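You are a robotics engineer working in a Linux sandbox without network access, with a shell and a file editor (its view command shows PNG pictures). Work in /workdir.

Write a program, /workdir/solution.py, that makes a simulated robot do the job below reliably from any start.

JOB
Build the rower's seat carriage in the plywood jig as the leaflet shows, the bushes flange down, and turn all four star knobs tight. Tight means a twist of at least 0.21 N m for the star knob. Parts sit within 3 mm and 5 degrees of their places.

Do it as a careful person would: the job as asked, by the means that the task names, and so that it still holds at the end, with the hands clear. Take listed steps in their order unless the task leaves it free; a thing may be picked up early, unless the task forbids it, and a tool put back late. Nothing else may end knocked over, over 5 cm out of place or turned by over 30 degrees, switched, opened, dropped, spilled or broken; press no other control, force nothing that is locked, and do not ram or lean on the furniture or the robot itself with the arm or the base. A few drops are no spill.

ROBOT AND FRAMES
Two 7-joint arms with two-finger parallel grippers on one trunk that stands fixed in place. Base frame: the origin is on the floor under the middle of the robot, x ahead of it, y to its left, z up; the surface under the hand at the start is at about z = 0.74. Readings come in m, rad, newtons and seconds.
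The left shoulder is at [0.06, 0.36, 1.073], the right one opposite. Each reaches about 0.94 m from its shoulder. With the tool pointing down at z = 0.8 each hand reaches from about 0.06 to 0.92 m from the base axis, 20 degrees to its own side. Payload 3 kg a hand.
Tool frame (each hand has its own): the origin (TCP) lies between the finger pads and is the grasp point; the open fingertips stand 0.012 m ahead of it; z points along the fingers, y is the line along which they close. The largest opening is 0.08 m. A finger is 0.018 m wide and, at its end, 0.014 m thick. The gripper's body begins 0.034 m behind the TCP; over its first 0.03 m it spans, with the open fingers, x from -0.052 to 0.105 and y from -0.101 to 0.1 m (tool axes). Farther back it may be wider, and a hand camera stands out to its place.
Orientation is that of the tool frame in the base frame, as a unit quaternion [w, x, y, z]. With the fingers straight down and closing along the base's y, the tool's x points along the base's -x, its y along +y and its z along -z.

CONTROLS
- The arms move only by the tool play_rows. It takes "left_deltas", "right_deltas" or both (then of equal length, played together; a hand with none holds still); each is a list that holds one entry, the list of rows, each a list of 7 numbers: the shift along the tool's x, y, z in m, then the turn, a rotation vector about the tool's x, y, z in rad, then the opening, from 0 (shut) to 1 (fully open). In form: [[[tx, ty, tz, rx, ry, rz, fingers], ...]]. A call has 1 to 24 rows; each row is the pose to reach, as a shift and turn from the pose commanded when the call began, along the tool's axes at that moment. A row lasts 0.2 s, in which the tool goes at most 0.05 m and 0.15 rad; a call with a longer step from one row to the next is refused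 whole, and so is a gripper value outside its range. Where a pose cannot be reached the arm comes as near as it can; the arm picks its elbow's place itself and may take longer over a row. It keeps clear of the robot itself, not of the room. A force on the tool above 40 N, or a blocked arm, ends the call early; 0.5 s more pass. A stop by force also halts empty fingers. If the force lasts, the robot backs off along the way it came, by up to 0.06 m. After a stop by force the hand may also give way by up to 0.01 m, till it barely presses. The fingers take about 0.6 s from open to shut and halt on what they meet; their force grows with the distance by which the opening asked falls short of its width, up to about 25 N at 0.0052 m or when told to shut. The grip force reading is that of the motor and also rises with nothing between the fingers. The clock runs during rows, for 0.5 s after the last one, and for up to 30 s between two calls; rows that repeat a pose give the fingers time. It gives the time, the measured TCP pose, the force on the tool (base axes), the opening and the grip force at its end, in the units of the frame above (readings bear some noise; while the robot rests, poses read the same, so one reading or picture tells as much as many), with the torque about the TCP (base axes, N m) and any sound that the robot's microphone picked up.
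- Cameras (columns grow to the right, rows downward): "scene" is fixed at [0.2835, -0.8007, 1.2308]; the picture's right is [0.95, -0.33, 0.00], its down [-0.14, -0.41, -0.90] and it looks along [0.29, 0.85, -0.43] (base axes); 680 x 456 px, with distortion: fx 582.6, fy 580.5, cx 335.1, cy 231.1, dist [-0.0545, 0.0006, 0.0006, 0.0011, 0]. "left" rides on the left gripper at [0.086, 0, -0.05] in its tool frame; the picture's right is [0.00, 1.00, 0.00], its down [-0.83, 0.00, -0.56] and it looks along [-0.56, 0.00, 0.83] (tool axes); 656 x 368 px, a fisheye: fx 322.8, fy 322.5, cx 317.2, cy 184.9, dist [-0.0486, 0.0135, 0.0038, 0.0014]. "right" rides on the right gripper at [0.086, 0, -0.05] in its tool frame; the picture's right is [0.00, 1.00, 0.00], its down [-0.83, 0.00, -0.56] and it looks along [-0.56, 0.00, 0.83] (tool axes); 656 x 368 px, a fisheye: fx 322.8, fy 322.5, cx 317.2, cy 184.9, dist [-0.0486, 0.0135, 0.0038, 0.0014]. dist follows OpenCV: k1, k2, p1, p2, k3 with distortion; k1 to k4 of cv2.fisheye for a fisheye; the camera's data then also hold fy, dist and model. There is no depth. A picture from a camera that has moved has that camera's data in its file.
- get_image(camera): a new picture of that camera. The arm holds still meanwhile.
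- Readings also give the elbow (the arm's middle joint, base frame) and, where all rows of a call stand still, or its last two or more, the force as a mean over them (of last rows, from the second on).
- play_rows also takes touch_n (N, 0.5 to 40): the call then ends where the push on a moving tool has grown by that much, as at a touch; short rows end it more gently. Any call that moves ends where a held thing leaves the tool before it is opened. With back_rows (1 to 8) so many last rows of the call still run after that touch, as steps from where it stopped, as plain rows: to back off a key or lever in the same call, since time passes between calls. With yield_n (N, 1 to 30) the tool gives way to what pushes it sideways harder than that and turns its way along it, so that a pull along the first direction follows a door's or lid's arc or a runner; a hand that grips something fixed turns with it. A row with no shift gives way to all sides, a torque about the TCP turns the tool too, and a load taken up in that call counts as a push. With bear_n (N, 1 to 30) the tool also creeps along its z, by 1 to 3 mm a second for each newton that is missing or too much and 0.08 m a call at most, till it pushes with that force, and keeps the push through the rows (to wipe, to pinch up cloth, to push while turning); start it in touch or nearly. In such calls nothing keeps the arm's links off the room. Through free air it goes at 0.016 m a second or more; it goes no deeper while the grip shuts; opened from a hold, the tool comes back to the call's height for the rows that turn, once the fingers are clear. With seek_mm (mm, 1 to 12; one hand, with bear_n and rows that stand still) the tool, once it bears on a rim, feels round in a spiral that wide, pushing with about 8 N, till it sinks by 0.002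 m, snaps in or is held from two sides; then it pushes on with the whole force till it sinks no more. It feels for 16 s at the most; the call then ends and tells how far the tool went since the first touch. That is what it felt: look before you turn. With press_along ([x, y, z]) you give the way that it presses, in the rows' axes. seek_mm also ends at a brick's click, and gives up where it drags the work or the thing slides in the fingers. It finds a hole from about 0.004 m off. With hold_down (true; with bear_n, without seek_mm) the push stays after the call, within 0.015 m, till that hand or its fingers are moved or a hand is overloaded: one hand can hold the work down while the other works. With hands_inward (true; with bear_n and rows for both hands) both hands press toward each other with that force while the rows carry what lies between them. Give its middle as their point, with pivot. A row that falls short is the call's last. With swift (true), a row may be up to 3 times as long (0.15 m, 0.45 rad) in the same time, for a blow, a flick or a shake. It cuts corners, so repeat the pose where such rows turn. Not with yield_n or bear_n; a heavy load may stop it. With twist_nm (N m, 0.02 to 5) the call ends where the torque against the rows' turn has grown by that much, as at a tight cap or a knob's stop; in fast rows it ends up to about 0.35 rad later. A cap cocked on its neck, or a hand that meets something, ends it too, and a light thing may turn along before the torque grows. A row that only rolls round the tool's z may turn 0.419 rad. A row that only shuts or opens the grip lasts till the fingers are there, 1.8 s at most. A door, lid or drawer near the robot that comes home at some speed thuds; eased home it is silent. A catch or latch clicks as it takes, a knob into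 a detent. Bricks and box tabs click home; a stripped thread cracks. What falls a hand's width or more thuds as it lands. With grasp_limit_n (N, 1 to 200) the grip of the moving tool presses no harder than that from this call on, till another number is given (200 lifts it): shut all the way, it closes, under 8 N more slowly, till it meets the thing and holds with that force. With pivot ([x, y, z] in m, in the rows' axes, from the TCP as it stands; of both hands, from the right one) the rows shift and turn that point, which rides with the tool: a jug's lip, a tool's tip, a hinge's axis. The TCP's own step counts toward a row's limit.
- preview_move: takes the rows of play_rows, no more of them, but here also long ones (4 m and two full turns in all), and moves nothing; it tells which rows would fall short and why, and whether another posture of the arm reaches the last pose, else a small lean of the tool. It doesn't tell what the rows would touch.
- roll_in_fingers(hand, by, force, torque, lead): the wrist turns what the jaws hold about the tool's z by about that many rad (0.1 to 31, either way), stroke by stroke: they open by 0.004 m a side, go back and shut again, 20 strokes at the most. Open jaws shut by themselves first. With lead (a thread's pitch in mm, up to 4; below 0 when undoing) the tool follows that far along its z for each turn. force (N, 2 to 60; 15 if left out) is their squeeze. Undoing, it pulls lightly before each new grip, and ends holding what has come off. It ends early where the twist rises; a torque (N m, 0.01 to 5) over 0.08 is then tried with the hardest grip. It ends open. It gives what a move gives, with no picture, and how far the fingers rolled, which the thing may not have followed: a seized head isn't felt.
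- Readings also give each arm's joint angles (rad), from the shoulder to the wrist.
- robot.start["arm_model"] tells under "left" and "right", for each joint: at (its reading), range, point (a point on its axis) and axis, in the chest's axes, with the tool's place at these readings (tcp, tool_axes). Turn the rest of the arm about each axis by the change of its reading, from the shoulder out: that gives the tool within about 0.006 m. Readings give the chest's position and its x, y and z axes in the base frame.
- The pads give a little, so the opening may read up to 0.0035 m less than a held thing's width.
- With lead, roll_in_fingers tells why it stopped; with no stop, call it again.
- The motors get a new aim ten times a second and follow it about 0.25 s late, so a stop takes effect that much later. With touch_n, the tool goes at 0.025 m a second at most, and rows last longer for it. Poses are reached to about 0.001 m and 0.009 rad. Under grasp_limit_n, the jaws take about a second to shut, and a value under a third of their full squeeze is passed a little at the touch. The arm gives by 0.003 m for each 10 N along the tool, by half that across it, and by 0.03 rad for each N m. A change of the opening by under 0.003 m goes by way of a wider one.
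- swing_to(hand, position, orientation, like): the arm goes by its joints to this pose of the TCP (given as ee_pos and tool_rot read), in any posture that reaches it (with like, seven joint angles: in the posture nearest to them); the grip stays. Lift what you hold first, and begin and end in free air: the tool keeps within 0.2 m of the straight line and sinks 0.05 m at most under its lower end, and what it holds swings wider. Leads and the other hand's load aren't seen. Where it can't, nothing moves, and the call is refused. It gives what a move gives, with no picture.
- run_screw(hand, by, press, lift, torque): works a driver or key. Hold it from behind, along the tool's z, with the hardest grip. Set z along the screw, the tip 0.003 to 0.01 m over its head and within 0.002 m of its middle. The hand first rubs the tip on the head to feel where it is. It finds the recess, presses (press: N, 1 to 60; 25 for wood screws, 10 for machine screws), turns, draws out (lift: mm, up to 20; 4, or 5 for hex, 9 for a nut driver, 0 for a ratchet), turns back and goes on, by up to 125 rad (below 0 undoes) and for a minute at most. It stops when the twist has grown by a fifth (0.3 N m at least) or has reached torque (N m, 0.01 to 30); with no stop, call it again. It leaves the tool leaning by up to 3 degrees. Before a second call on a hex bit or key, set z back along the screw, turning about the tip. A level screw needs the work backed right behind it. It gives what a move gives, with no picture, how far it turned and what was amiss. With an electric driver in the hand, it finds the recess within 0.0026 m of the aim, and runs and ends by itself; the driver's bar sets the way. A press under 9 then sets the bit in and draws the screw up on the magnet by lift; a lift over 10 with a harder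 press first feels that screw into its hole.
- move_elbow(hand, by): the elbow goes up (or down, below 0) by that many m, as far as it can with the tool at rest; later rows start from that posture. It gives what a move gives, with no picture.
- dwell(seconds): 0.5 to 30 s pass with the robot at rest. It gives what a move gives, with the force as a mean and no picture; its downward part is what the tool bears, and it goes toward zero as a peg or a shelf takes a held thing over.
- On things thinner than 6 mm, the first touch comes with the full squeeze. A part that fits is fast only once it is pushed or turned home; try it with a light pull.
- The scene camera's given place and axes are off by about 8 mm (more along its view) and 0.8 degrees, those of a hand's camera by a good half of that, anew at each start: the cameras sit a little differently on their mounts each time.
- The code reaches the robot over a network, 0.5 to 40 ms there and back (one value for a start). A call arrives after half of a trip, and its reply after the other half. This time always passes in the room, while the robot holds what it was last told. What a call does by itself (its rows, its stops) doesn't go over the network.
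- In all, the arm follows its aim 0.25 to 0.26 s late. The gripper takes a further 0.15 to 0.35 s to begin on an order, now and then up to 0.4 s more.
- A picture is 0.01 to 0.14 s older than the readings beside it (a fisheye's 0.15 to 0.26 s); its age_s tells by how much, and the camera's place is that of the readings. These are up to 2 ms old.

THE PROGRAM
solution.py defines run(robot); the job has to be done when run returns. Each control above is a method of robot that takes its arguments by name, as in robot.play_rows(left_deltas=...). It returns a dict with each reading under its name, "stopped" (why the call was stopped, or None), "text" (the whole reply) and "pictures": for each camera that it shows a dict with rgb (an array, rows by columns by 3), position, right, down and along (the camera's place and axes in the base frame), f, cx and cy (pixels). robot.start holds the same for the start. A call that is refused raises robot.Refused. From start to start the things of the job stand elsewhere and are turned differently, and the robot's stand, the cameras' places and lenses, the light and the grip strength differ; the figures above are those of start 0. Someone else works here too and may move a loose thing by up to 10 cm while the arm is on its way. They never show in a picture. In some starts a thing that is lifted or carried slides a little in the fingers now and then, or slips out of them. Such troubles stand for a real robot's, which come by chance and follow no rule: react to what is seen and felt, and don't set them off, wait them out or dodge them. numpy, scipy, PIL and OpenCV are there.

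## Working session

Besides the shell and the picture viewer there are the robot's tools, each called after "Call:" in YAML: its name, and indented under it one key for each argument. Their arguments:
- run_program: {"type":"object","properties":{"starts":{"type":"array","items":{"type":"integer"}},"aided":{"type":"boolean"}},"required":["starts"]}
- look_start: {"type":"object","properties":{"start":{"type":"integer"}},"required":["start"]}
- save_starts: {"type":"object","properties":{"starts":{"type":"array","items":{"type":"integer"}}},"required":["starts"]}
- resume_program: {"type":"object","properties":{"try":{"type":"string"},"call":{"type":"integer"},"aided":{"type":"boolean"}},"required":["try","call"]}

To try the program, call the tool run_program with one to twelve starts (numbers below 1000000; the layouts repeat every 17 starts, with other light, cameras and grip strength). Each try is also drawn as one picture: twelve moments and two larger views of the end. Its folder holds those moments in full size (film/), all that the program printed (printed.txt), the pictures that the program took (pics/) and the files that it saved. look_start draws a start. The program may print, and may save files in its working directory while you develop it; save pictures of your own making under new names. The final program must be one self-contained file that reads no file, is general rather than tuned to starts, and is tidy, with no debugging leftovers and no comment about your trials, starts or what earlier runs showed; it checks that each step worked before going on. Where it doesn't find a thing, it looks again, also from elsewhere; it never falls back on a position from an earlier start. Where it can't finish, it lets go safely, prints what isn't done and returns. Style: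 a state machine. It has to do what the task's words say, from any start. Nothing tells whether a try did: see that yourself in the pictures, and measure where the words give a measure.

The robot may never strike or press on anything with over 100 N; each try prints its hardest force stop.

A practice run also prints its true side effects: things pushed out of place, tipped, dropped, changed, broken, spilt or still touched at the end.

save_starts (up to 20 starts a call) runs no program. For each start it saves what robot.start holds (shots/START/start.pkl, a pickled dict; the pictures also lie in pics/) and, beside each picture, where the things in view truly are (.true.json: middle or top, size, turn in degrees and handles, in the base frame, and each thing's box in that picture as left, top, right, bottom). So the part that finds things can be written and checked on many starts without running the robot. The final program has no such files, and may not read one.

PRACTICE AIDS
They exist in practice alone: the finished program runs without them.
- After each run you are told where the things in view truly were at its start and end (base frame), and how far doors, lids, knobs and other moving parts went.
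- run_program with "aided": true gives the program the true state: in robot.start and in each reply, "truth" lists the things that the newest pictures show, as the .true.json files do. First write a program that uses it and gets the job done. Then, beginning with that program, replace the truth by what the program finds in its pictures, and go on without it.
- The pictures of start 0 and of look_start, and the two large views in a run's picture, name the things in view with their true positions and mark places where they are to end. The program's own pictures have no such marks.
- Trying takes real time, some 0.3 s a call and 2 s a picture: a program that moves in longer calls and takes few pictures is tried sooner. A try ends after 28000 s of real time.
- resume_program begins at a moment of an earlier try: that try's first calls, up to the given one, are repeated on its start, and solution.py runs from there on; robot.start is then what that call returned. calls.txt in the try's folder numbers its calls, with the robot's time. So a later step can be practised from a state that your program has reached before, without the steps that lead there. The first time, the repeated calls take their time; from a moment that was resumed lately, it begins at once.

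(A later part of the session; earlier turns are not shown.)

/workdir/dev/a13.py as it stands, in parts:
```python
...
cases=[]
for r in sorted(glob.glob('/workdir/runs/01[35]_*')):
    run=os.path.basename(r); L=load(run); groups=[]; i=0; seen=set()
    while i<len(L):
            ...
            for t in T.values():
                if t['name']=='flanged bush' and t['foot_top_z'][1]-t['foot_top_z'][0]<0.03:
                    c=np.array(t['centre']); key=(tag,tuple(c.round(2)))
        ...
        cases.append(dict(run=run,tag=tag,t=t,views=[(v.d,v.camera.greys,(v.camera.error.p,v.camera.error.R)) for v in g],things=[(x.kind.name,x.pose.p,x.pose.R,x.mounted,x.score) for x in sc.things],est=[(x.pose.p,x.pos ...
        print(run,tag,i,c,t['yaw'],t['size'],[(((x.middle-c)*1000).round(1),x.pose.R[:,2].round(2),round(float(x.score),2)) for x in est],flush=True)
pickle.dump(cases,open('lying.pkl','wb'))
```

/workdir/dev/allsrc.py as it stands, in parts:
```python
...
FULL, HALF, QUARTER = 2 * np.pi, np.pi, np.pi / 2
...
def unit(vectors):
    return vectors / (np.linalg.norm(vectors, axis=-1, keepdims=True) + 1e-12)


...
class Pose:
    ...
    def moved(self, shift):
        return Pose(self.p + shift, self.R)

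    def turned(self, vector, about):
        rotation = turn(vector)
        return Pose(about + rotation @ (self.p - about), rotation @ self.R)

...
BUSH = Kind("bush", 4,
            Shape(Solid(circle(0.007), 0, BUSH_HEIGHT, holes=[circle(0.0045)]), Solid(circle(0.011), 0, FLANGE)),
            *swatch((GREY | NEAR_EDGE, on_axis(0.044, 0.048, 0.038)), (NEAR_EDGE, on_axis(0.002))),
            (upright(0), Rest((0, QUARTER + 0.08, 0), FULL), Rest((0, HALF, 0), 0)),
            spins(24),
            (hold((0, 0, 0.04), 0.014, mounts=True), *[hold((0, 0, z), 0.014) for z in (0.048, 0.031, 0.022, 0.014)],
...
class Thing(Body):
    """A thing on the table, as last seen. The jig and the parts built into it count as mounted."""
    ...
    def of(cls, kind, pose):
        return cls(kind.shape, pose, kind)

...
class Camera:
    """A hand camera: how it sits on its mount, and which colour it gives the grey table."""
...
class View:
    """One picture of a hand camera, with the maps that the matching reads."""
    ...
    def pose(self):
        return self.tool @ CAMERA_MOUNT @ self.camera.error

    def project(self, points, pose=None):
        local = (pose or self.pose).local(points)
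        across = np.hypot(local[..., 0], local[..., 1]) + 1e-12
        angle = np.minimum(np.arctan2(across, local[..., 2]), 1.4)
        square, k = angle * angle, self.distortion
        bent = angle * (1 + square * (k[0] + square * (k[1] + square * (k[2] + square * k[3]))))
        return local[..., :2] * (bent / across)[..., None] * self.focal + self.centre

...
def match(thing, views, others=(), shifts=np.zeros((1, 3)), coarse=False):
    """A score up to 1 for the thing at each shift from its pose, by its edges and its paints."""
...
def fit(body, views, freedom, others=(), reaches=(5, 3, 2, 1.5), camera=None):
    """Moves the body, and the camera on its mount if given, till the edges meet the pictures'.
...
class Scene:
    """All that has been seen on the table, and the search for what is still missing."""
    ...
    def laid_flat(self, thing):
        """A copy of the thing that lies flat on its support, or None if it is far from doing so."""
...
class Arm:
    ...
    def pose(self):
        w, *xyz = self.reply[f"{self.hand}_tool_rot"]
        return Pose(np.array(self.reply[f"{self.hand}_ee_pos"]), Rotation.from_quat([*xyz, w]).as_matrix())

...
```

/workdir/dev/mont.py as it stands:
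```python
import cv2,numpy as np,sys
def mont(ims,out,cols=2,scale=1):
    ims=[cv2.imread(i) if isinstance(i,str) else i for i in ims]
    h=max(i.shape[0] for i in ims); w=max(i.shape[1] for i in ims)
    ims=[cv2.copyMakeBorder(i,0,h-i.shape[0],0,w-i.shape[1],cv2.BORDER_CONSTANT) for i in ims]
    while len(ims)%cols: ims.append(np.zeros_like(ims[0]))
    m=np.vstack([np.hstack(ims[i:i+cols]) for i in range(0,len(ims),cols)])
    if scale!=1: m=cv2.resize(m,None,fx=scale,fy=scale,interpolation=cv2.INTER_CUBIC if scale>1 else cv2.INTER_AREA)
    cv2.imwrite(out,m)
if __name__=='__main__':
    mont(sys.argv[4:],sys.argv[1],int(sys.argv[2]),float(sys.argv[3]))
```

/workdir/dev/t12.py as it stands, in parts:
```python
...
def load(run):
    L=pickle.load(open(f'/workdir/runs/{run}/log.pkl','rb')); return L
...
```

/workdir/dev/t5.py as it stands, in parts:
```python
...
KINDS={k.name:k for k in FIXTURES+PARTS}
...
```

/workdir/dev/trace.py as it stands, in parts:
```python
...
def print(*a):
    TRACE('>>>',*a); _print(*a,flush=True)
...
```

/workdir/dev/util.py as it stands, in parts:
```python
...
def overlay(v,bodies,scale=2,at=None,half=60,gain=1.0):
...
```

```bash
cd /workdir/dev; cat build.py; cat util.py | head -60; sed -n 1,200p t5.py; python3 - <<'E'
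from t12 import *
L=load('015_start39')
for i in (60,65,70,80,88):
    for t in L[i]['truth']:
        if 'bush' in t['name']: print(i,t)
E
```

```text
import sys,glob
def build(files,out):
    open(out,'w').write('\n\n'.join(open(f).read() for f in files))
if __name__=='__main__':
    build(sys.argv[2:],sys.argv[1])
import os; os.environ["OMP_NUM_THREADS"]="1"; os.environ["OPENBLAS_NUM_THREADS"]="1"
import sys,pickle,glob,time,os,importlib,numpy as np,cv2
sys.path.insert(0,'/workdir/dev')
from mont import mont
np.set_printoptions(precision=4,suppress=True,linewidth=170)
src=''.join(open(f).read()+'\n\n' for f in sorted(glob.glob('/workdir/src/m*.py')))
exec(compile(src,'allsrc','exec'))
open('/workdir/dev/allsrc.py','w').write(src)
def loadviews(run):
    L=pickle.load(open(glob.glob(f'/workdir/runs/{run}/log.pkl')[-1],'rb')); cams={h:Camera() for h in HANDS}; vs=[]
    for d in L:
        if d['cam']=='scene': continue
        v=View(d,cams[d['cam']],np.array(d['tool'][0]),d.get('opening',0.08)); v.d=d; v.name=d['name']; vs.append(v)
    return vs,cams
def truth(vs):
    T={}
    for v in vs:
        for t in v.d.get('truth') or []: T[(t['name'],tuple(t['centre']))]=t
    return list(T.values())
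def overlay(v,bodies,scale=2,at=None,half=60,gain=1.0):
    im=np.clip(v.d['rgb'][...,::-1]*float(gain),0,255).astype(np.uint8); o=np.zeros(2)
    if at is not None:
        c=v.project(at).round().astype(int); o=c-half
        im=cv2.getRectSubPix(im,(2*half+1,2*half+1),tuple(map(float,c)))
    im=cv2.resize(im,None,fx=scale,fy=scale,interpolation=cv2.INTER_CUBIC)
    for b in bodies:
        ol=v.outline(b,[x for x in bodies if x is not b])
        if ol is None: continue
        for p in (ol.pixels-o+0.5)*scale-0.5: cv2.circle(im,tuple((p*16).astype(int)),12 if scale<3 else 18,(0,255,0),-1,cv2.LINE_AA,4)
    return im
def mosaic(vs,z=0.74,x=(0.2,1.15),y=(-0.75,0.8),res=0.0012):
    Xg,Yg=np.meshgrid(np.arange(x[1],x[0],-res),np.arange(y[1],y[0],-res),indexing='ij'); P=np.stack([Xg,Yg,np.full_like(Xg,z)],-1)
    best=np.full(Xg.shape,1e9); out=np.zeros((*Xg.shape,3),np.float32)
    for v in vs:
        uv=v.project(P).astype(np.float32); d=np.linalg.norm(P-v.pose.p,axis=-1)+10*~v.read(v.usable,uv)
        im=cv2.remap(v.colour,uv[...,0],uv[...,1],cv2.INTER_LINEAR); m=(d<best)&(d<5); out[m]=im[m]; best[m]=d[m]
    return np.clip(out*128,0,255).astype(np.uint8)[...,::-1].copy()
KN={'flanged bush':BUSH,'large roller':LARGE_ROLLER,'small roller':SMALL_ROLLER,'seat block':BLOCK,'cover plate':COVER,'star knob':KNOB,'peg board':PEG_BOARD,'plate rest':PLATE_REST,'leaflet':LEAFLET,'axle plate':JIG}
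def calibrated(run):
    vs,cams=loadviews(run); T=truth(vs)
    J=[np.array(t['centre']) for t in T if t['name']=='axle plate'][0]
    jig=Thing.of(JIG,Pose(J*[1,1,0]+[0,0,0.74]))
    for h in HANDS:
        cv=[v for v in vs if v.name=='cal' and v.camera is cams[h]]
        if cv: fit(jig,cv,[0.01,0.01,0.001,1e-4,1e-4,0.05],reaches=(14,10,6,4,3,2,2,1.5,1.5),camera=cams[h])
    return vs,cams,T,jig
def true_thing(t):
    k=KN[t['name']]; yaw=np.radians(t['yaw'])+(0 if k in(KNOB,) else np.pi/2)
    if k is LEAFLET: yaw=np.radians(t['yaw'])+np.pi/2
    c=np.array(t['centre']); P=k.resting(k.rests[0],yaw,c*[1,1,0]+[0,0,t['foot_top_z'][0] if k is not JIG else 0.74])
    th=Thing.of(k,P); th.pose=P.moved((c-th.middle)*[1,1,0]); return th
def TRACE(*a): print(*a)
cv2.setNumThreads(1)
from util import *
FAILS=[]
class Rb:
    class Refused(Exception): pass
KINDS={k.name:k for k in FIXTURES+PARTS}
def mk(n,noise=0):
    rb=Rb(); rb.start=pickle.load(open(f'/workdir/shots/{n}/start.pkl','rb')); job=Job(rb)
    job.scene.things=[Thing.of(KINDS[k],Pose(p,R)) for k,p,R in pickle.load(open(f'/workdir/dev/scene_{n}.pkl','rb'))]
    job.scene.jig.mounted=True
    rng=np.random.default_rng(noise)
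    for t in job.scene.things if noise else ():
        if not t.mounted: t.pose=t.pose.turned(Z*rng.normal()*0.02/(1+t.shape.radius*50),t.middle).moved(rng.normal(size=3)*[0.001,0.001,0])
    for a in job.arms: tele(a,a.park,True)
    return job
def setq(a,q):
    a.reply=dict(a.reply); a.reply[a.hand+'_joint angles']=q
def tele(a,P,fresh=False):
    k=a.kinematics; q=None if fresh else a.angles
    for p in [P] if fresh else k.line(a.aim,P):
        n=k.solve(p,q); q=q if n is None else n
    a.aim=P; setq(a,q)
def _move(a,*goals,step=0.04):
    for g in goals: tele(a,g)
def _raise(a,swivel=0.2):
    k=a.kinematics
    if abs(k.swivel(a.angles))>swivel:
        c=k.solve(a.aim)
        if c is not None:
            q=k.solve(a.aim,(a.angles+c)/2)
            if q is not None and a.angles[3]>1.1: setq(a,q)
Arm.move=_move; Arm.raise_elbow=_raise
import util
OUT=[]
util.TRACE=lambda *a: OUT.append('stage') if a[0]=='staging' else None
def go(job,a,P,tag,out):
    try: job.travel(a,P)
    except Trouble: out.append(f'NOROUTE:{tag}'); FAILS.append((a.hand,a.aim,P,list(job.scene.things),a.load,a.angles)); job.planner.failures.clear(); tele(a,P,True)
    out+=[o+':'+tag for o in OUT]; OUT.clear()
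def survey(job,out):
    n=[]; Arm.look=lambda a: n.append(a.hand); job.scene.follow_jig=lambda v: 1/0
    try: job.survey()
    except ZeroDivisionError: pass
    except Trouble as t: out.append(f'SURVEY {t}')
    out.append(f"views{n.count('left')}+{n.count('right')}"); out+=OUT; OUT.clear()
def play(job):
    out=[]; survey(job,out)
    for it in range(24):
        slots=job.due()
        if not slots: break
        t=time.time(); p=job.rescue(); res=bool(p); p=p or first(job.next_pick(slots,m) for m in (ROOMY,TIGHT))
        if not p: out.append('STUCK '+slots[0].kind.name); break
        a=p.arm
        if a is not job.arm: go(job,job.arm,job.arm.park,'park',out); job.arm=a
        yaw=a.kinematics.yaw_and_lean(p.grip.tool)[0]; v=first(v for v in islice(job.planner.vantages(a,p.thing.anchor,yaw+0.7*np.sign(-0.8*SIDE[a.hand]-yaw)),3) if job.can_travel(a,v))
        if v is None: out.append('novantage')
        else: go(job,a,v,'vantage',out)
        go(job,a,p.grip.tool.backed(0.06),'hover',out)
        if not job.planner.again(p): out.append('AGAINFAIL')
        job.scene.things.remove(p.thing); a.load=p.grip.load; a.reply=dict(a.reply); a.reply[a.hand+'_opening']=p.grip.width; tele(a,p.grip.tool.moved(0.03*Z))
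        k=p.thing.kind; m=k is slots[0].kind and job.planner.mounting(a,a.load,p.grip.width,slots); mg=round(p.margin*1000)
        if m:
            slot,seat=m; go(job,a,seat.moved((STUD_TOP-slot.place[2]+0.022)*Z),'mount',out); th=carried(a.load,seat); th.mounted=slot.tight=True; slot.part=th; a.load=None; job.scene.things.append(th); tele(a,seat.moved((0.87-seat.p[2])*Z))
            out.append(k.name.split()[0][:2]+a.hand[0].upper()+(str(mg) if mg<12 else '')+('' if p.for_mounting else '*'))
        else:
            spots=job.planner.free_spots(a.aim.p,None)
            tools=chain(*(job.planner.put_downs(a,a.load,p.grip.width,up,spots,job.empty_slots(k) if sl else None) for up,sl in ways_to_stand(k)))
            tool=first(tool for tool in islice(tools,8) if job.can_travel(a,tool.moved(0.03*Z)))
            if tool is None: out.append('NOPUT'); break
            go(job,a,tool.moved(0.03*Z),'put',out); th=carried(a.load,tool); a.load=None; job.scene.things.append(th); tele(a,tool.backed(0.05))
            out.append(f"[{'rescue ' if res else ''}{k.name} {a.hand} m{mg} {p.thing.middle[:2].round(2)} tilt {np.degrees(np.arccos(min(1,-p.grip.tool.R[2,2]))):.0f}->{np.degrees(np.arccos(min(1,-tool.R[2,2]))):.0f} at {th.middle[:2].round(2)} up {th.pose.R[2,2]:.1f} {time.time()-t:.0f}s]")
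    survey(job,out); go(job,job.arm,job.arm.park,'park',out)
    return out
if __name__=='__main__':
    for n in sys.argv[1:]:
        t=time.time(); out=play(mk(*map(int,n.split(':')))); print(n,f'{time.time()-t:.0f}s',' '.join(out),flush=True)
60 {'name': 'flanged bush', 'centre': [0.569, 0.148, 0.788], 'size': [0.022, 0.022, 0.052], 'yaw': -148.0, 'tilt': 0, 'foot_top_z': [0.762, 0.814]}
60 {'name': 'flanged bush', 'centre': [0.699, -0.121, 0.748], 'size': [0.022, 0.022, 0.052], 'yaw': -12.0, 'tilt': 94, 'foot_top_z': [0.732, 0.765]}
60 {'name': 'flanged bush', 'centre': [0.636, 0.026, 0.788], 'size': [0.022, 0.022, 0.052], 'yaw': 95.0, 'tilt': 0, 'foot_top_z': [0.762, 0.814]}
60 {'name': 'flanged bush', 'centre': [0.634, 0.175, 0.788], 'size': [0.022, 0.022, 0.052], 'yaw': -141.0, 'tilt': 0, 'foot_top_z': [0.762, 0.814]}
65 {'name': 'flanged bush', 'centre': [0.569, 0.148, 0.788], 'size': [0.022, 0.022, 0.052], 'yaw': -148.0, 'tilt': 0, 'foot_top_z': [0.762, 0.814]}
65 {'name': 'flanged bush', 'centre': [0.542, -0.115, 0.748], 'size': [0.022, 0.022, 0.052], 'yaw': 66.0, 'tilt': 94, 'foot_top_z': [0.732, 0.765]}
65 {'name': 'flanged bush', 'centre': [0.636, 0.026, 0.788], 'size': [0.022, 0.022, 0.052], 'yaw': 95.0, 'tilt': 0, 'foot_top_z': [0.762, 0.814]}
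65 {'name': 'flanged bush', 'centre': [0.634, 0.175, 0.788], 'size': [0.022, 0.022, 0.052], 'yaw': -141.0, 'tilt': 0, 'foot_top_z': [0.762, 0.814]}
70 {'name': 'flanged bush', 'centre': [0.569, 0.148, 0.788], 'size': [0.022, 0.022, 0.052], 'yaw': -148.0, 'tilt': 0, 'foot_top_z': [0.762, 0.814]}
70 {'name': 'flanged bush', 'centre': [0.542, -0.115, 0.748], 'size': [0.022, 0.022, 0.052], 'yaw': 66.0, 'tilt': 94, 'foot_top_z': [0.732, 0.765]}
70 {'name': 'flanged bush', 'centre': [0.636, 0.026, 0.788], 'size': [0.022, 0.022, 0.052], 'yaw': 95.0, 'tilt': 0, 'foot_top_z': [0.762, 0.814]}
70 {'name': 'flanged bush', 'centre': [0.634, 0.175, 0.788], 'size': [0.022, 0.022, 0.052], 'yaw': -141.0, 'tilt': 0, 'foot_top_z': [0.762, 0.814]}
80 {'name': 'flanged bush', 'centre': [0.569, 0.148, 0.788], 'size': [0.022, 0.022, 0.052], 'yaw': -148.0, 'tilt': 0, 'foot_top_z': [0.762, 0.814]}
80 {'name': 'flanged bush', 'centre': [0.542, -0.115, 0.748], 'size': [0.022, 0.022, 0.052], 'yaw': 66.0, 'tilt': 94, 'foot_top_z': [0.732, 0.765]}
80 {'name': 'flanged bush', 'centre': [0.636, 0.026, 0.788], 'size': [0.022, 0.022, 0.052], 'yaw': 95.0, 'tilt': 0, 'foot_top_z': [0.762, 0.814]}
80 {'name': 'flanged bush', 'centre': [0.634, 0.175, 0.788], 'size': [0.022, 0.022, 0.052], 'yaw': -141.0, 'tilt': 0, 'foot_top_z': [0.762, 0.814]}
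88 {'name': 'flanged bush', 'centre': [0.569, 0.148, 0.788], 'size': [0.022, 0.022, 0.052], 'yaw': -148.0, 'tilt': 0, 'foot_top_z': [0.762, 0.814]}
88 {'name': 'flanged bush', 'centre': [0.459, -0.24, 0.748], 'size': [0.022, 0.022, 0.052], 'yaw': 137.0, 'tilt': 94, 'foot_top_z': [0.732, 0.765]}
88 {'name': 'flanged bush', 'centre': [0.636, 0.026, 0.788], 'size': [0.022, 0.022, 0.052], 'yaw': 95.0, 'tilt': 0, 'foot_top_z': [0.762, 0.814]}
88 {'name': 'flanged bush', 'centre': [0.634, 0.175, 0.788], 'size': [0.022, 0.022, 0.052], 'yaw': -141.0, 'tilt': 0, 'foot_top_z': [0.762, 0.814]}
```

```bash
cd /workdir/dev; sed -i "s/t\['foot_top_z'\]\[1\]-t\['foot_top_z'\]\[0\]<0.03/t.get('tilt',0)>30/; s/t\['yaw'\],t\['size'\]/t['yaw'],t['tilt']/; s/01\[35\]_\*/01[0-5]_*/" a13.py; sed -i "s/run=os.path.basename(r); L=load(run);/run=os.path.basename(r)\n    if not os.path.exists(r+'\/log.pkl'): continue\n    L=load(run)\n    if not L or 'stack' not in L[0] or not L[-1].get('truth'): continue\n    pass;/" a13.py; time python3 a13.py 2>&1 | cut -c1-250
```

```text
012_start16 survey 21 [0.665 0.414 0.748] -1.0 94 [(array([-1. , -1.5,  1.1]), array([-0.02,  1.  , -0.08]), 0.49)]
012_start16 approach 63 [0.665 0.414 0.748] -1.0 94 [(array([-0.2, -0.6,  0.1]), array([ 0.  ,  1.  , -0.08]), 0.59)]
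012_start16 approach 69 [0.461 0.278 0.748] -1.0 94 [(array([-0.2,  0.3,  0.2]), array([-0.01,  1.  , -0.08]), 0.72)]
012_start5 survey 21 [0.711 0.235 0.748] 11.0 94 [(array([-0.1,  0.2,  0.1]), array([ 0.01, -1.  , -0.07]), 0.5)]
013_start19 survey 61 [0.686 0.028 0.77 ] -150.0 94 [(array([ 0.1, -0.4, -0. ]), array([-0.46,  0.88, -0.09]), 0.63)]
013_start22 survey 21 [0.711 0.235 0.748] 11.0 94 [(array([-0.1,  0.3,  1.1]), array([ 0.01, -1.  , -0.08]), 0.52)]
013_start22 approach 55 [0.711 0.235 0.748] 11.0 94 [(array([ 0.1, -0. , -1.2]), array([ 0.01, -1.  , -0.08]), 0.74)]
013_start22 approach 59 [0.711 0.234 0.748] 11.0 94 [(array([ 0.1,  0.8, -1.7]), array([ 0.01, -0.99, -0.13]), 0.74)]
013_start22 approach 63 [0.42  0.24  0.748] -147.0 94 [(array([-0.2, -0.2, -0.8]), array([-0.39,  0.92, -0.07]), 0.69)]
013_start24 survey 20 [0.649 0.395 0.748] -104.0 94 [(array([-0.5,  2. , -1.1]), array([-1.  , -0.01, -0.05]), 0.6)]
013_start24 approach 58 [0.649 0.395 0.748] -104.0 94 [(array([-0.5,  2. , -1.1]), array([-1.  , -0.01, -0.05]), 0.6)]
013_start33 survey 21 [0.665 0.413 0.748] -2.0 94 [(array([-0.2, -0.4,  1.1]), array([ 0.  ,  1.  , -0.08]), 0.53)]
013_start33 approach 80 [0.665 0.413 0.748] -1.0 94 [(array([-0.2, -0.4, -0.8]), array([-0.01,  1.  , -0.08]), 0.78)]
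013_start33 approach 104 [0.42  0.279 0.748] 21.0 94 [(array([ 0.6, -0.4, -0.8]), array([-0.38,  0.92, -0.08]), 0.76)]
015_start34 survey 73 [0.788 0.237 0.754] -86.0 81 [(array([-0.8, -0.5,  0.6]), array([-0.98, -0.  ,  0.18]), 0.66)]
015_start34 approach 91 [0.788 0.237 0.754] -86.0 81 [(array([-0.8, -0.5,  0.6]), array([-0.98, -0.  ,  0.18]), 0.66)]
015_start34 survey 94 [0.736 0.201 0.748] -101.0 94 [(array([ 0.9, -0.5, -0.7]), array([-0.93,  0.37, -0.08]), 0.6)]
015_start34 approach 116 [0.736 0.201 0.748] -101.0 94 [(array([ 1.2, -0.4, -0.8]), array([-0.93,  0.37, -0.07]), 0.67)]
015_start34 approach 120 [ 0.42  -0.04   0.748] -21.0 94 [(array([ 1.3,  0.1, -0.6]), array([-0.39, -0.92, -0.08]), 0.74)]
015_start39 survey 21 [0.711 0.235 0.748] 11.0 94 [(array([ 0. ,  0.3, -0.4]), array([ 0.02, -0.99, -0.11]), 0.54)]
015_start39 approach 55 [0.711 0.235 0.748] 11.0 94 [(array([-0.2,  0.3, -0.3]), array([ 0.01, -1.  , -0.07]), 0.71)]
015_start39 approach 59 [ 0.699 -0.121  0.748] -12.0 94 [(array([ 0.4,  1. , -0. ]), array([-0.38, -0.92, -0.08]), 0.75)]
015_start39 survey 65 [ 0.542 -0.115  0.748] 66.0 94 [(array([ 4. ,  3.1, -3.3]), array([-0.89,  0.45,  0.02]), 0.5)]
015_start39 approach 83 [ 0.542 -0.115  0.748] 66.0 94 [(array([ 4. ,  3.1, -3.3]), array([-0.89,  0.45,  0.02]), 0.5)]
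015_start39 approach 87 [ 0.459 -0.24   0.748] 137.0 94 [(array([ 1.2,  1.1, -3.1]), array([-0.71, -0.71,  0.05]), 0.34)]
015_start39 survey 89 [ 0.459 -0.24   0.748] 137.0 94 [(array([-2.5,  1.5, -3.1]), array([-0.69, -0.73,  0.05]), 0.48)]
015_start39 approach 111 [ 0.461 -0.32   0.748] -134.0 94 [(array([ 1.8, -2. ,  1.1]), array([-0.69,  0.72, -0.08]), 0.38)]
015_start41 survey 20 [0.649 0.395 0.748] -104.0 94 [(array([-0.4,  2.1,  1.1]), array([-0.99,  0.07, -0.08]), 0.51)]
015_start41 approach 59 [0.649 0.395 0.748] -104.0 94 [(array([-0.4,  2.1,  1.1]), array([-0.99,  0.07, -0.08]), 0.51)]
015_start41 survey 65 [ 0.568 -0.019  0.748] 97.0 94 [(array([-1.3, -1.1,  0.3]), array([-1.  ,  0.05, -0.07]), 0.61)]
015_start41 approach 83 [ 0.568 -0.019  0.748] 97.0 94 [(array([-1.3, -1.1,  0.3]), array([-1.  ,  0.05, -0.07]), 0.61)]
015_start41 approach 87 [0.421 0.161 0.748] 145.0 94 [(array([-0.6, -0.3,  0.1]), array([-0.71, -0.7 , -0.08]), 0.73)]
015_start42 survey 48 [0.658 0.286 0.748] 176.0 94 [(array([ 3.3,  0.9, -1.3]), array([-0.14,  0.99,  0.03]), 0.46)]
015_start42 approach 70 [0.658 0.286 0.748] 176.0 94 [(array([ 3.3,  0.9, -1.3]), array([-0.14,  0.99,  0.03]), 0.46)]
015_start42 approach 74 [0.419 0.161 0.748] -145.0 94 [(array([ 1.2, -1. , -3.3]), array([-0.71,  0.7 , -0.08]), 0.79)]
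real	0m23.785s
user	0m12.040s
sys	0m7.012s
```

```bash
cd /workdir/dev; cat mont.py; cat > t15.py <<'E'
from t12 import *
def case(c):
    vs=[]; cams={}
    for d,greys,err in c['views']:
        cam=cams.setdefault(d['cam'],Camera()); cam.greys=list(greys); cam.error=Pose(*err)
        v=View(d,cam,np.array(d['tool'][0]),d['opening']); v.d=d; vs.append(v)
    sc=Scene(); sc.things=[Thing(KINDS[k].shape,Pose(p,R),KINDS[k],s,m) for k,p,R,m,s in c['things']]
    return sc,vs
CASES=pickle.load(open('lying.pkl','rb'))
if __name__=='__main__':
    ims=[]
    for i in map(int,sys.argv[1:]):
        c=CASES[i]; sc,vs=case(c); th=Thing.of(BUSH,Pose(*c['est'][0][:2]))
        for v in (vs*4)[:3]:
            ims+= [overlay(v,[],3,np.array(c['t']['centre']),45),overlay(v,[th],3,np.array(c['t']['centre']),45)]
    cv2.imwrite('m.png',np.vstack([np.hstack(ims[i:i+6]) for i in range(0,len(ims),6)]))
E
python3 t15.py 9 22 23 25 32 34
```

```text
import cv2,numpy as np,sys
def mont(ims,out,cols=2,scale=1):
    ims=[cv2.imread(i) if isinstance(i,str) else i for i in ims]
    h=max(i.shape[0] for i in ims); w=max(i.shape[1] for i in ims)
    ims=[cv2.copyMakeBorder(i,0,h-i.shape[0],0,w-i.shape[1],cv2.BORDER_CONSTANT) for i in ims]
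    while len(ims)%cols: ims.append(np.zeros_like(ims[0]))
    m=np.vstack([np.hstack(ims[i:i+cols]) for i in range(0,len(ims),cols)])
    if scale!=1: m=cv2.resize(m,None,fx=scale,fy=scale,interpolation=cv2.INTER_CUBIC if scale>1 else cv2.INTER_AREA)
    cv2.imwrite(out,m)
if __name__=='__main__':
    mont(sys.argv[4:],sys.argv[1],int(sys.argv[2]),float(sys.argv[3]))
```

View /workdir/dev/m.png

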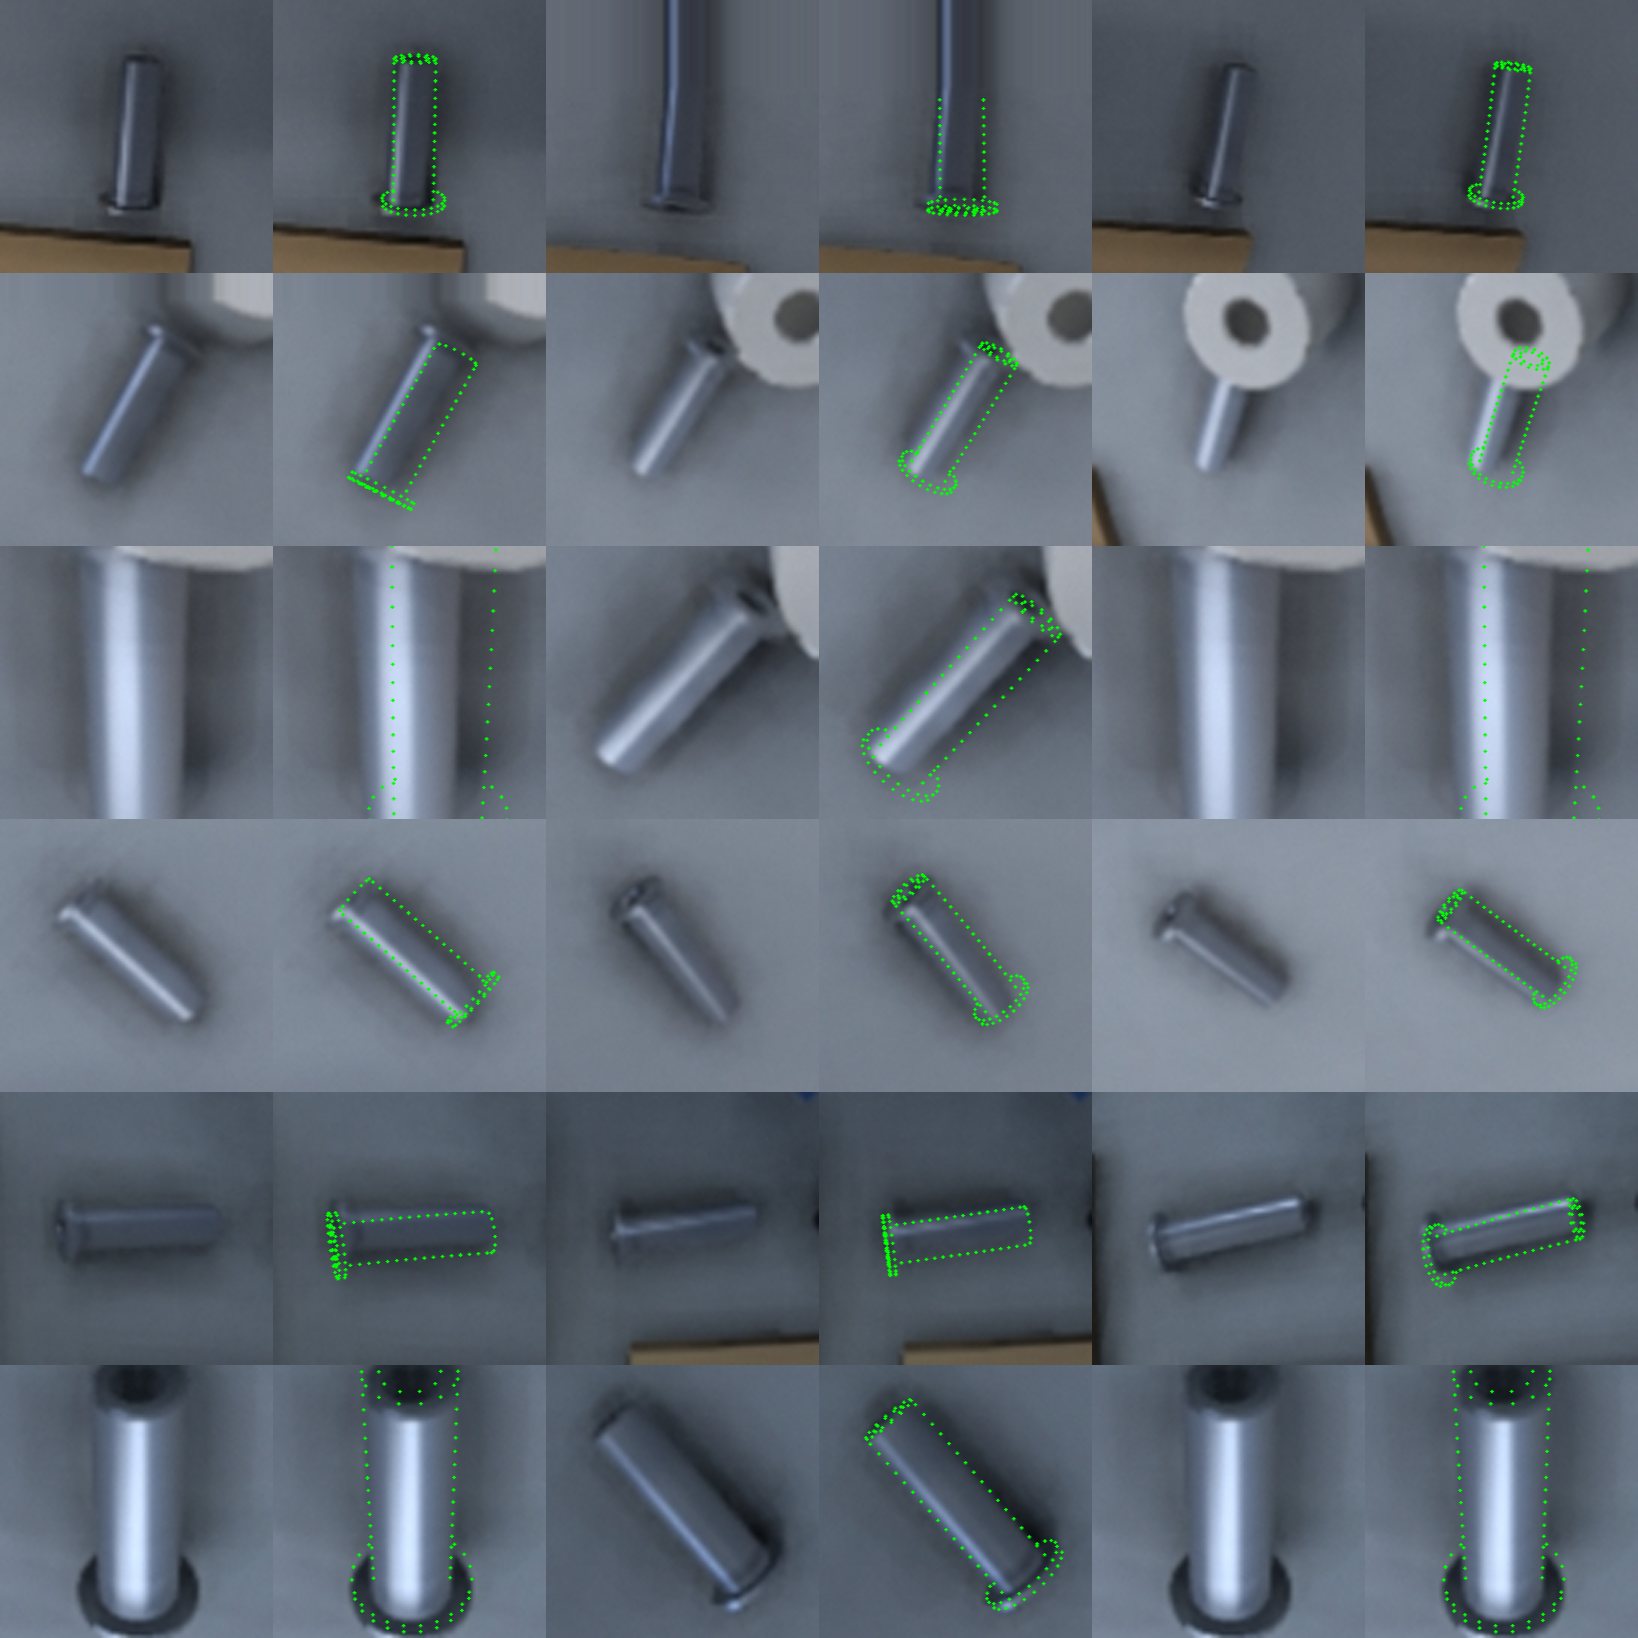

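```bash
cd /workdir/dev; cat > t16.py <<'E'
from t15 import *
sliding=[0.004,0.004,1e-5,1e-5,1e-5,0.1]
for i,c in enumerate(CASES):
    sc,vs=case(c); th=Thing.of(BUSH,Pose(*c['est'][0][:2])); ctr=np.array(c['t']['centre']); oth=sc.things; res=[]
    for flip in (0,1):
        r=[]
        for off in (0,0.002,-0.002,0.004,-0.004):
            g=Thing.of(BUSH,th.pose.turned(flip*HALF*Z,th.middle).moved(off*unit(np.cross(Z,th.pose.R[:,2]))))
            g=sc.laid_flat(g) or g
            fit(g,vs,sliding,oth,(4,3,2,1.5)); s=match(g,vs,oth)[0]; r.append((round(float(s),2),((g.middle-ctr)*1000).round(1).tolist()))
        res.append(sorted(r,reverse=True))
    print(i,c['run'],c['tag'][:3],len(vs),res[0][0],[x[0] for x in res[0][1:]],'| flip',res[1][0])
E
time python3 t16.py | cut -c1-200
```

```text
0 012_start16 sur 6 (0.48, [-1.0, -1.3, 1.1]) [0.48, 0.48, 0.4, 0.32] | flip (0.33, [-5.1, -1.7, 1.1])
1 012_start16 app 2 (0.59, [-0.5, -0.4, 1.1]) [0.59, 0.45, 0.44, 0.39] | flip (0.33, [3.9, -2.0, 1.1])
2 012_start16 app 2 (0.59, [-0.2, 0.4, 1.1]) [0.46, 0.44, 0.44, 0.34] | flip (0.21, [2.7, 0.3, 1.1])
3 012_start5 sur 6 (0.47, [-0.4, 0.1, 1.1]) [0.47, 0.44, 0.43, 0.25] | flip (0.33, [1.2, -0.0, 1.1])
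4 013_start19 sur 6 (0.63, [-0.1, -0.3, 0.6]) [0.63, 0.62, 0.62, 0.47] | flip (0.44, [0.1, -0.3, 0.6])
5 013_start22 sur 6 (0.51, [-0.1, 0.3, 1.1]) [0.51, 0.5, 0.5, 0.32] | flip (0.29, [1.5, 0.8, 1.1])
6 013_start22 app 2 (0.64, [0.1, -0.8, 1.1]) [0.64, 0.64, 0.37, 0.25] | flip (0.47, [-0.0, 0.7, 1.1])
7 013_start22 app 2 (0.65, [-0.1, -0.0, 1.1]) [0.65, 0.65, 0.36, 0.29] | flip (0.46, [-0.2, 1.5, 1.1])
8 013_start22 app 2 (0.65, [-0.9, 0.4, 1.1]) [0.65, 0.49, 0.41, 0.35] | flip (0.24, [3.6, 1.7, 1.1])
9 013_start24 sur 6 (0.57, [-0.8, -0.6, 1.1]) [0.56, 0.55, 0.53, 0.53] | flip (0.39, [0.4, 3.1, 1.1])
10 013_start24 app 2 (0.64, [-0.5, 0.0, 1.1]) [0.64, 0.48, 0.47, 0.46] | flip (0.3, [0.1, 0.5, 1.1])
11 013_start33 sur 6 (0.53, [-0.2, -0.3, 1.1]) [0.53, 0.53, 0.42, 0.32] | flip (0.42, [-0.0, -0.6, 1.1])
12 013_start33 app 2 (0.71, [-0.3, 0.8, 1.1]) [0.56, 0.55, 0.53, 0.36] | flip (0.39, [-0.2, -0.4, 1.1])
13 013_start33 app 2 (0.71, [0.3, 0.7, 1.1]) [0.69, 0.61, 0.44, 0.26] | flip (0.3, [1.8, 0.3, 1.1])
14 015_start34 sur 6 (0.66, [-0.7, -0.5, 0.6]) [0.66, 0.66, 0.66, 0.66] | flip (0.43, [-0.6, -0.2, 0.6])
15 015_start34 app 2 (0.78, [-0.6, -0.1, 0.6]) [0.78, 0.59, 0.38, 0.33] | flip (0.5, [0.0, -0.1, 0.6])
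16 015_start34 sur 6 (0.6, [0.4, -0.2, 1.1]) [0.59, 0.54, 0.53, 0.52] | flip (0.26, [2.2, 0.4, 1.1])
17 015_start34 app 2 (0.7, [0.5, 0.7, 1.1]) [0.69, 0.4, 0.33, 0.29] | flip (0.51, [0.9, 0.5, 1.1])
18 015_start34 app 2 (0.59, [-0.6, 0.2, 1.1]) [0.59, 0.42, 0.34, 0.28] | flip (0.29, [-0.1, 1.1, 1.1])
19 015_start39 sur 6 (0.52, [-0.5, 0.3, 1.1]) [0.5, 0.46, 0.45, 0.29] | flip (0.32, [1.7, 0.6, 1.1])
20 015_start39 app 2 (0.73, [-0.3, -0.4, 1.1]) [0.73, 0.43, 0.43, 0.28] | flip (0.4, [-0.4, -0.2, 1.1])
21 015_start39 app 2 (0.68, [-0.0, -0.2, 1.1]) [0.68, 0.68, 0.35, 0.3] | flip (0.34, [0.2, 1.4, 1.1])
22 015_start39 sur 6 (0.41, [2.2, 0.4, 1.1]) [0.41, 0.39, 0.38, 0.36] | flip (0.38, [2.4, 0.9, 1.1])
23 015_start39 app 2 (0.47, [1.0, -1.0, 1.1]) [0.44, 0.39, 0.35, 0.34] | flip (0.38, [3.9, 2.1, 1.1])
24 015_start39 app 2 (0.35, [2.3, 1.6, 1.1]) [0.35, 0.27, 0.25, 0.25] | flip (0.46, [0.2, -0.4, 1.1])
25 015_start39 sur 6 (0.41, [-4.1, 3.8, 1.1]) [0.41, 0.38, 0.37, 0.34] | flip (0.5, [0.6, -1.4, 1.1])
26 015_start39 app 2 (0.38, [1.7, -1.8, 1.1]) [0.38, 0.35, 0.33, 0.29] | flip (0.29, [4.8, 0.4, 1.1])
27 015_start41 sur 6 (0.54, [-1.0, -0.5, 1.1]) [0.52, 0.51, 0.45, 0.44] | flip (0.42, [-1.6, 2.1, 1.1])
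28 015_start41 app 2 (0.66, [-0.9, 0.4, 1.1]) [0.65, 0.62, 0.47, 0.46] | flip (0.26, [0.5, 1.8, 1.1])
29 015_start41 sur 6 (0.61, [-1.3, -0.7, 1.1]) [0.61, 0.61, 0.61, 0.57] | flip (0.41, [-0.7, 1.8, 1.1])
30 015_start41 app 2 (0.6, [-1.1, -0.5, 1.1]) [0.52, 0.46, 0.4, 0.31] | flip (0.34, [-1.1, -0.6, 1.1])
31 015_start41 app 2 (0.6, [-0.6, -0.6, 1.1]) [0.6, 0.41, 0.39, 0.31] | flip (0.32, [-0.8, -0.7, 1.1])
32 015_start42 sur 6 (0.48, [1.6, 0.8, 1.1]) [0.46, 0.46, 0.4, 0.38] | flip (0.33, [2.7, -0.3, 1.1])
33 015_start42 app 2 (0.61, [-0.6, 1.1, 1.1]) [0.53, 0.52, 0.49, 0.38] | flip (0.35, [3.1, 0.1, 1.1])
34 015_start42 app 2 (0.7, [-0.1, 0.3, 1.1]) [0.68, 0.54, 0.45, 0.39] | flip (0.29, [1.1, -0.7, 1.1])
real	0m18.602s
user	0m17.924s
sys	0m0.661s
```

```bash
cd /workdir/dev; cat > t17.py <<'E'
from t15 import *
ims=[]
for i in map(int,sys.argv[1:]):
    c=CASES[i]; sc,vs=case(c)
    for v in (vs*4)[:2]:
        p=tuple(map(float,v.project(np.array(c['t']['centre'])))); h=45 if len(vs)>2 else 90; s=273/(2*h+1)
        col=cv2.GaussianBlur(v.colour,(0,0),1); ch=np.log((col[...,2]+0.02)/(col[...,0]+0.02))
        g=v.grain; hsv=np.dstack([(np.angle(g)%(2*np.pi))/2/np.pi*180,np.full(g.shape,255),np.abs(g)*255]).astype(np.uint8)
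        for im in (np.clip(v.colour[...,::-1]*140,0,255).astype(np.uint8),cv2.cvtColor(np.clip(128+ch*600,0,255).astype(np.uint8),cv2.COLOR_GRAY2BGR),cv2.cvtColor(hsv,cv2.COLOR_HSV2BGR)):
            ims.append(cv2.resize(cv2.getRectSubPix(im,(2*h+1,2*h+1),p),(273,273),interpolation=cv2.INTER_CUBIC))
cv2.imwrite('m.png',np.vstack([np.hstack(ims[i:i+6]) for i in range(0,len(ims),6)]))
E
python3 t17.py 9 22 23 25 26 32
```

```text
(no output)
```

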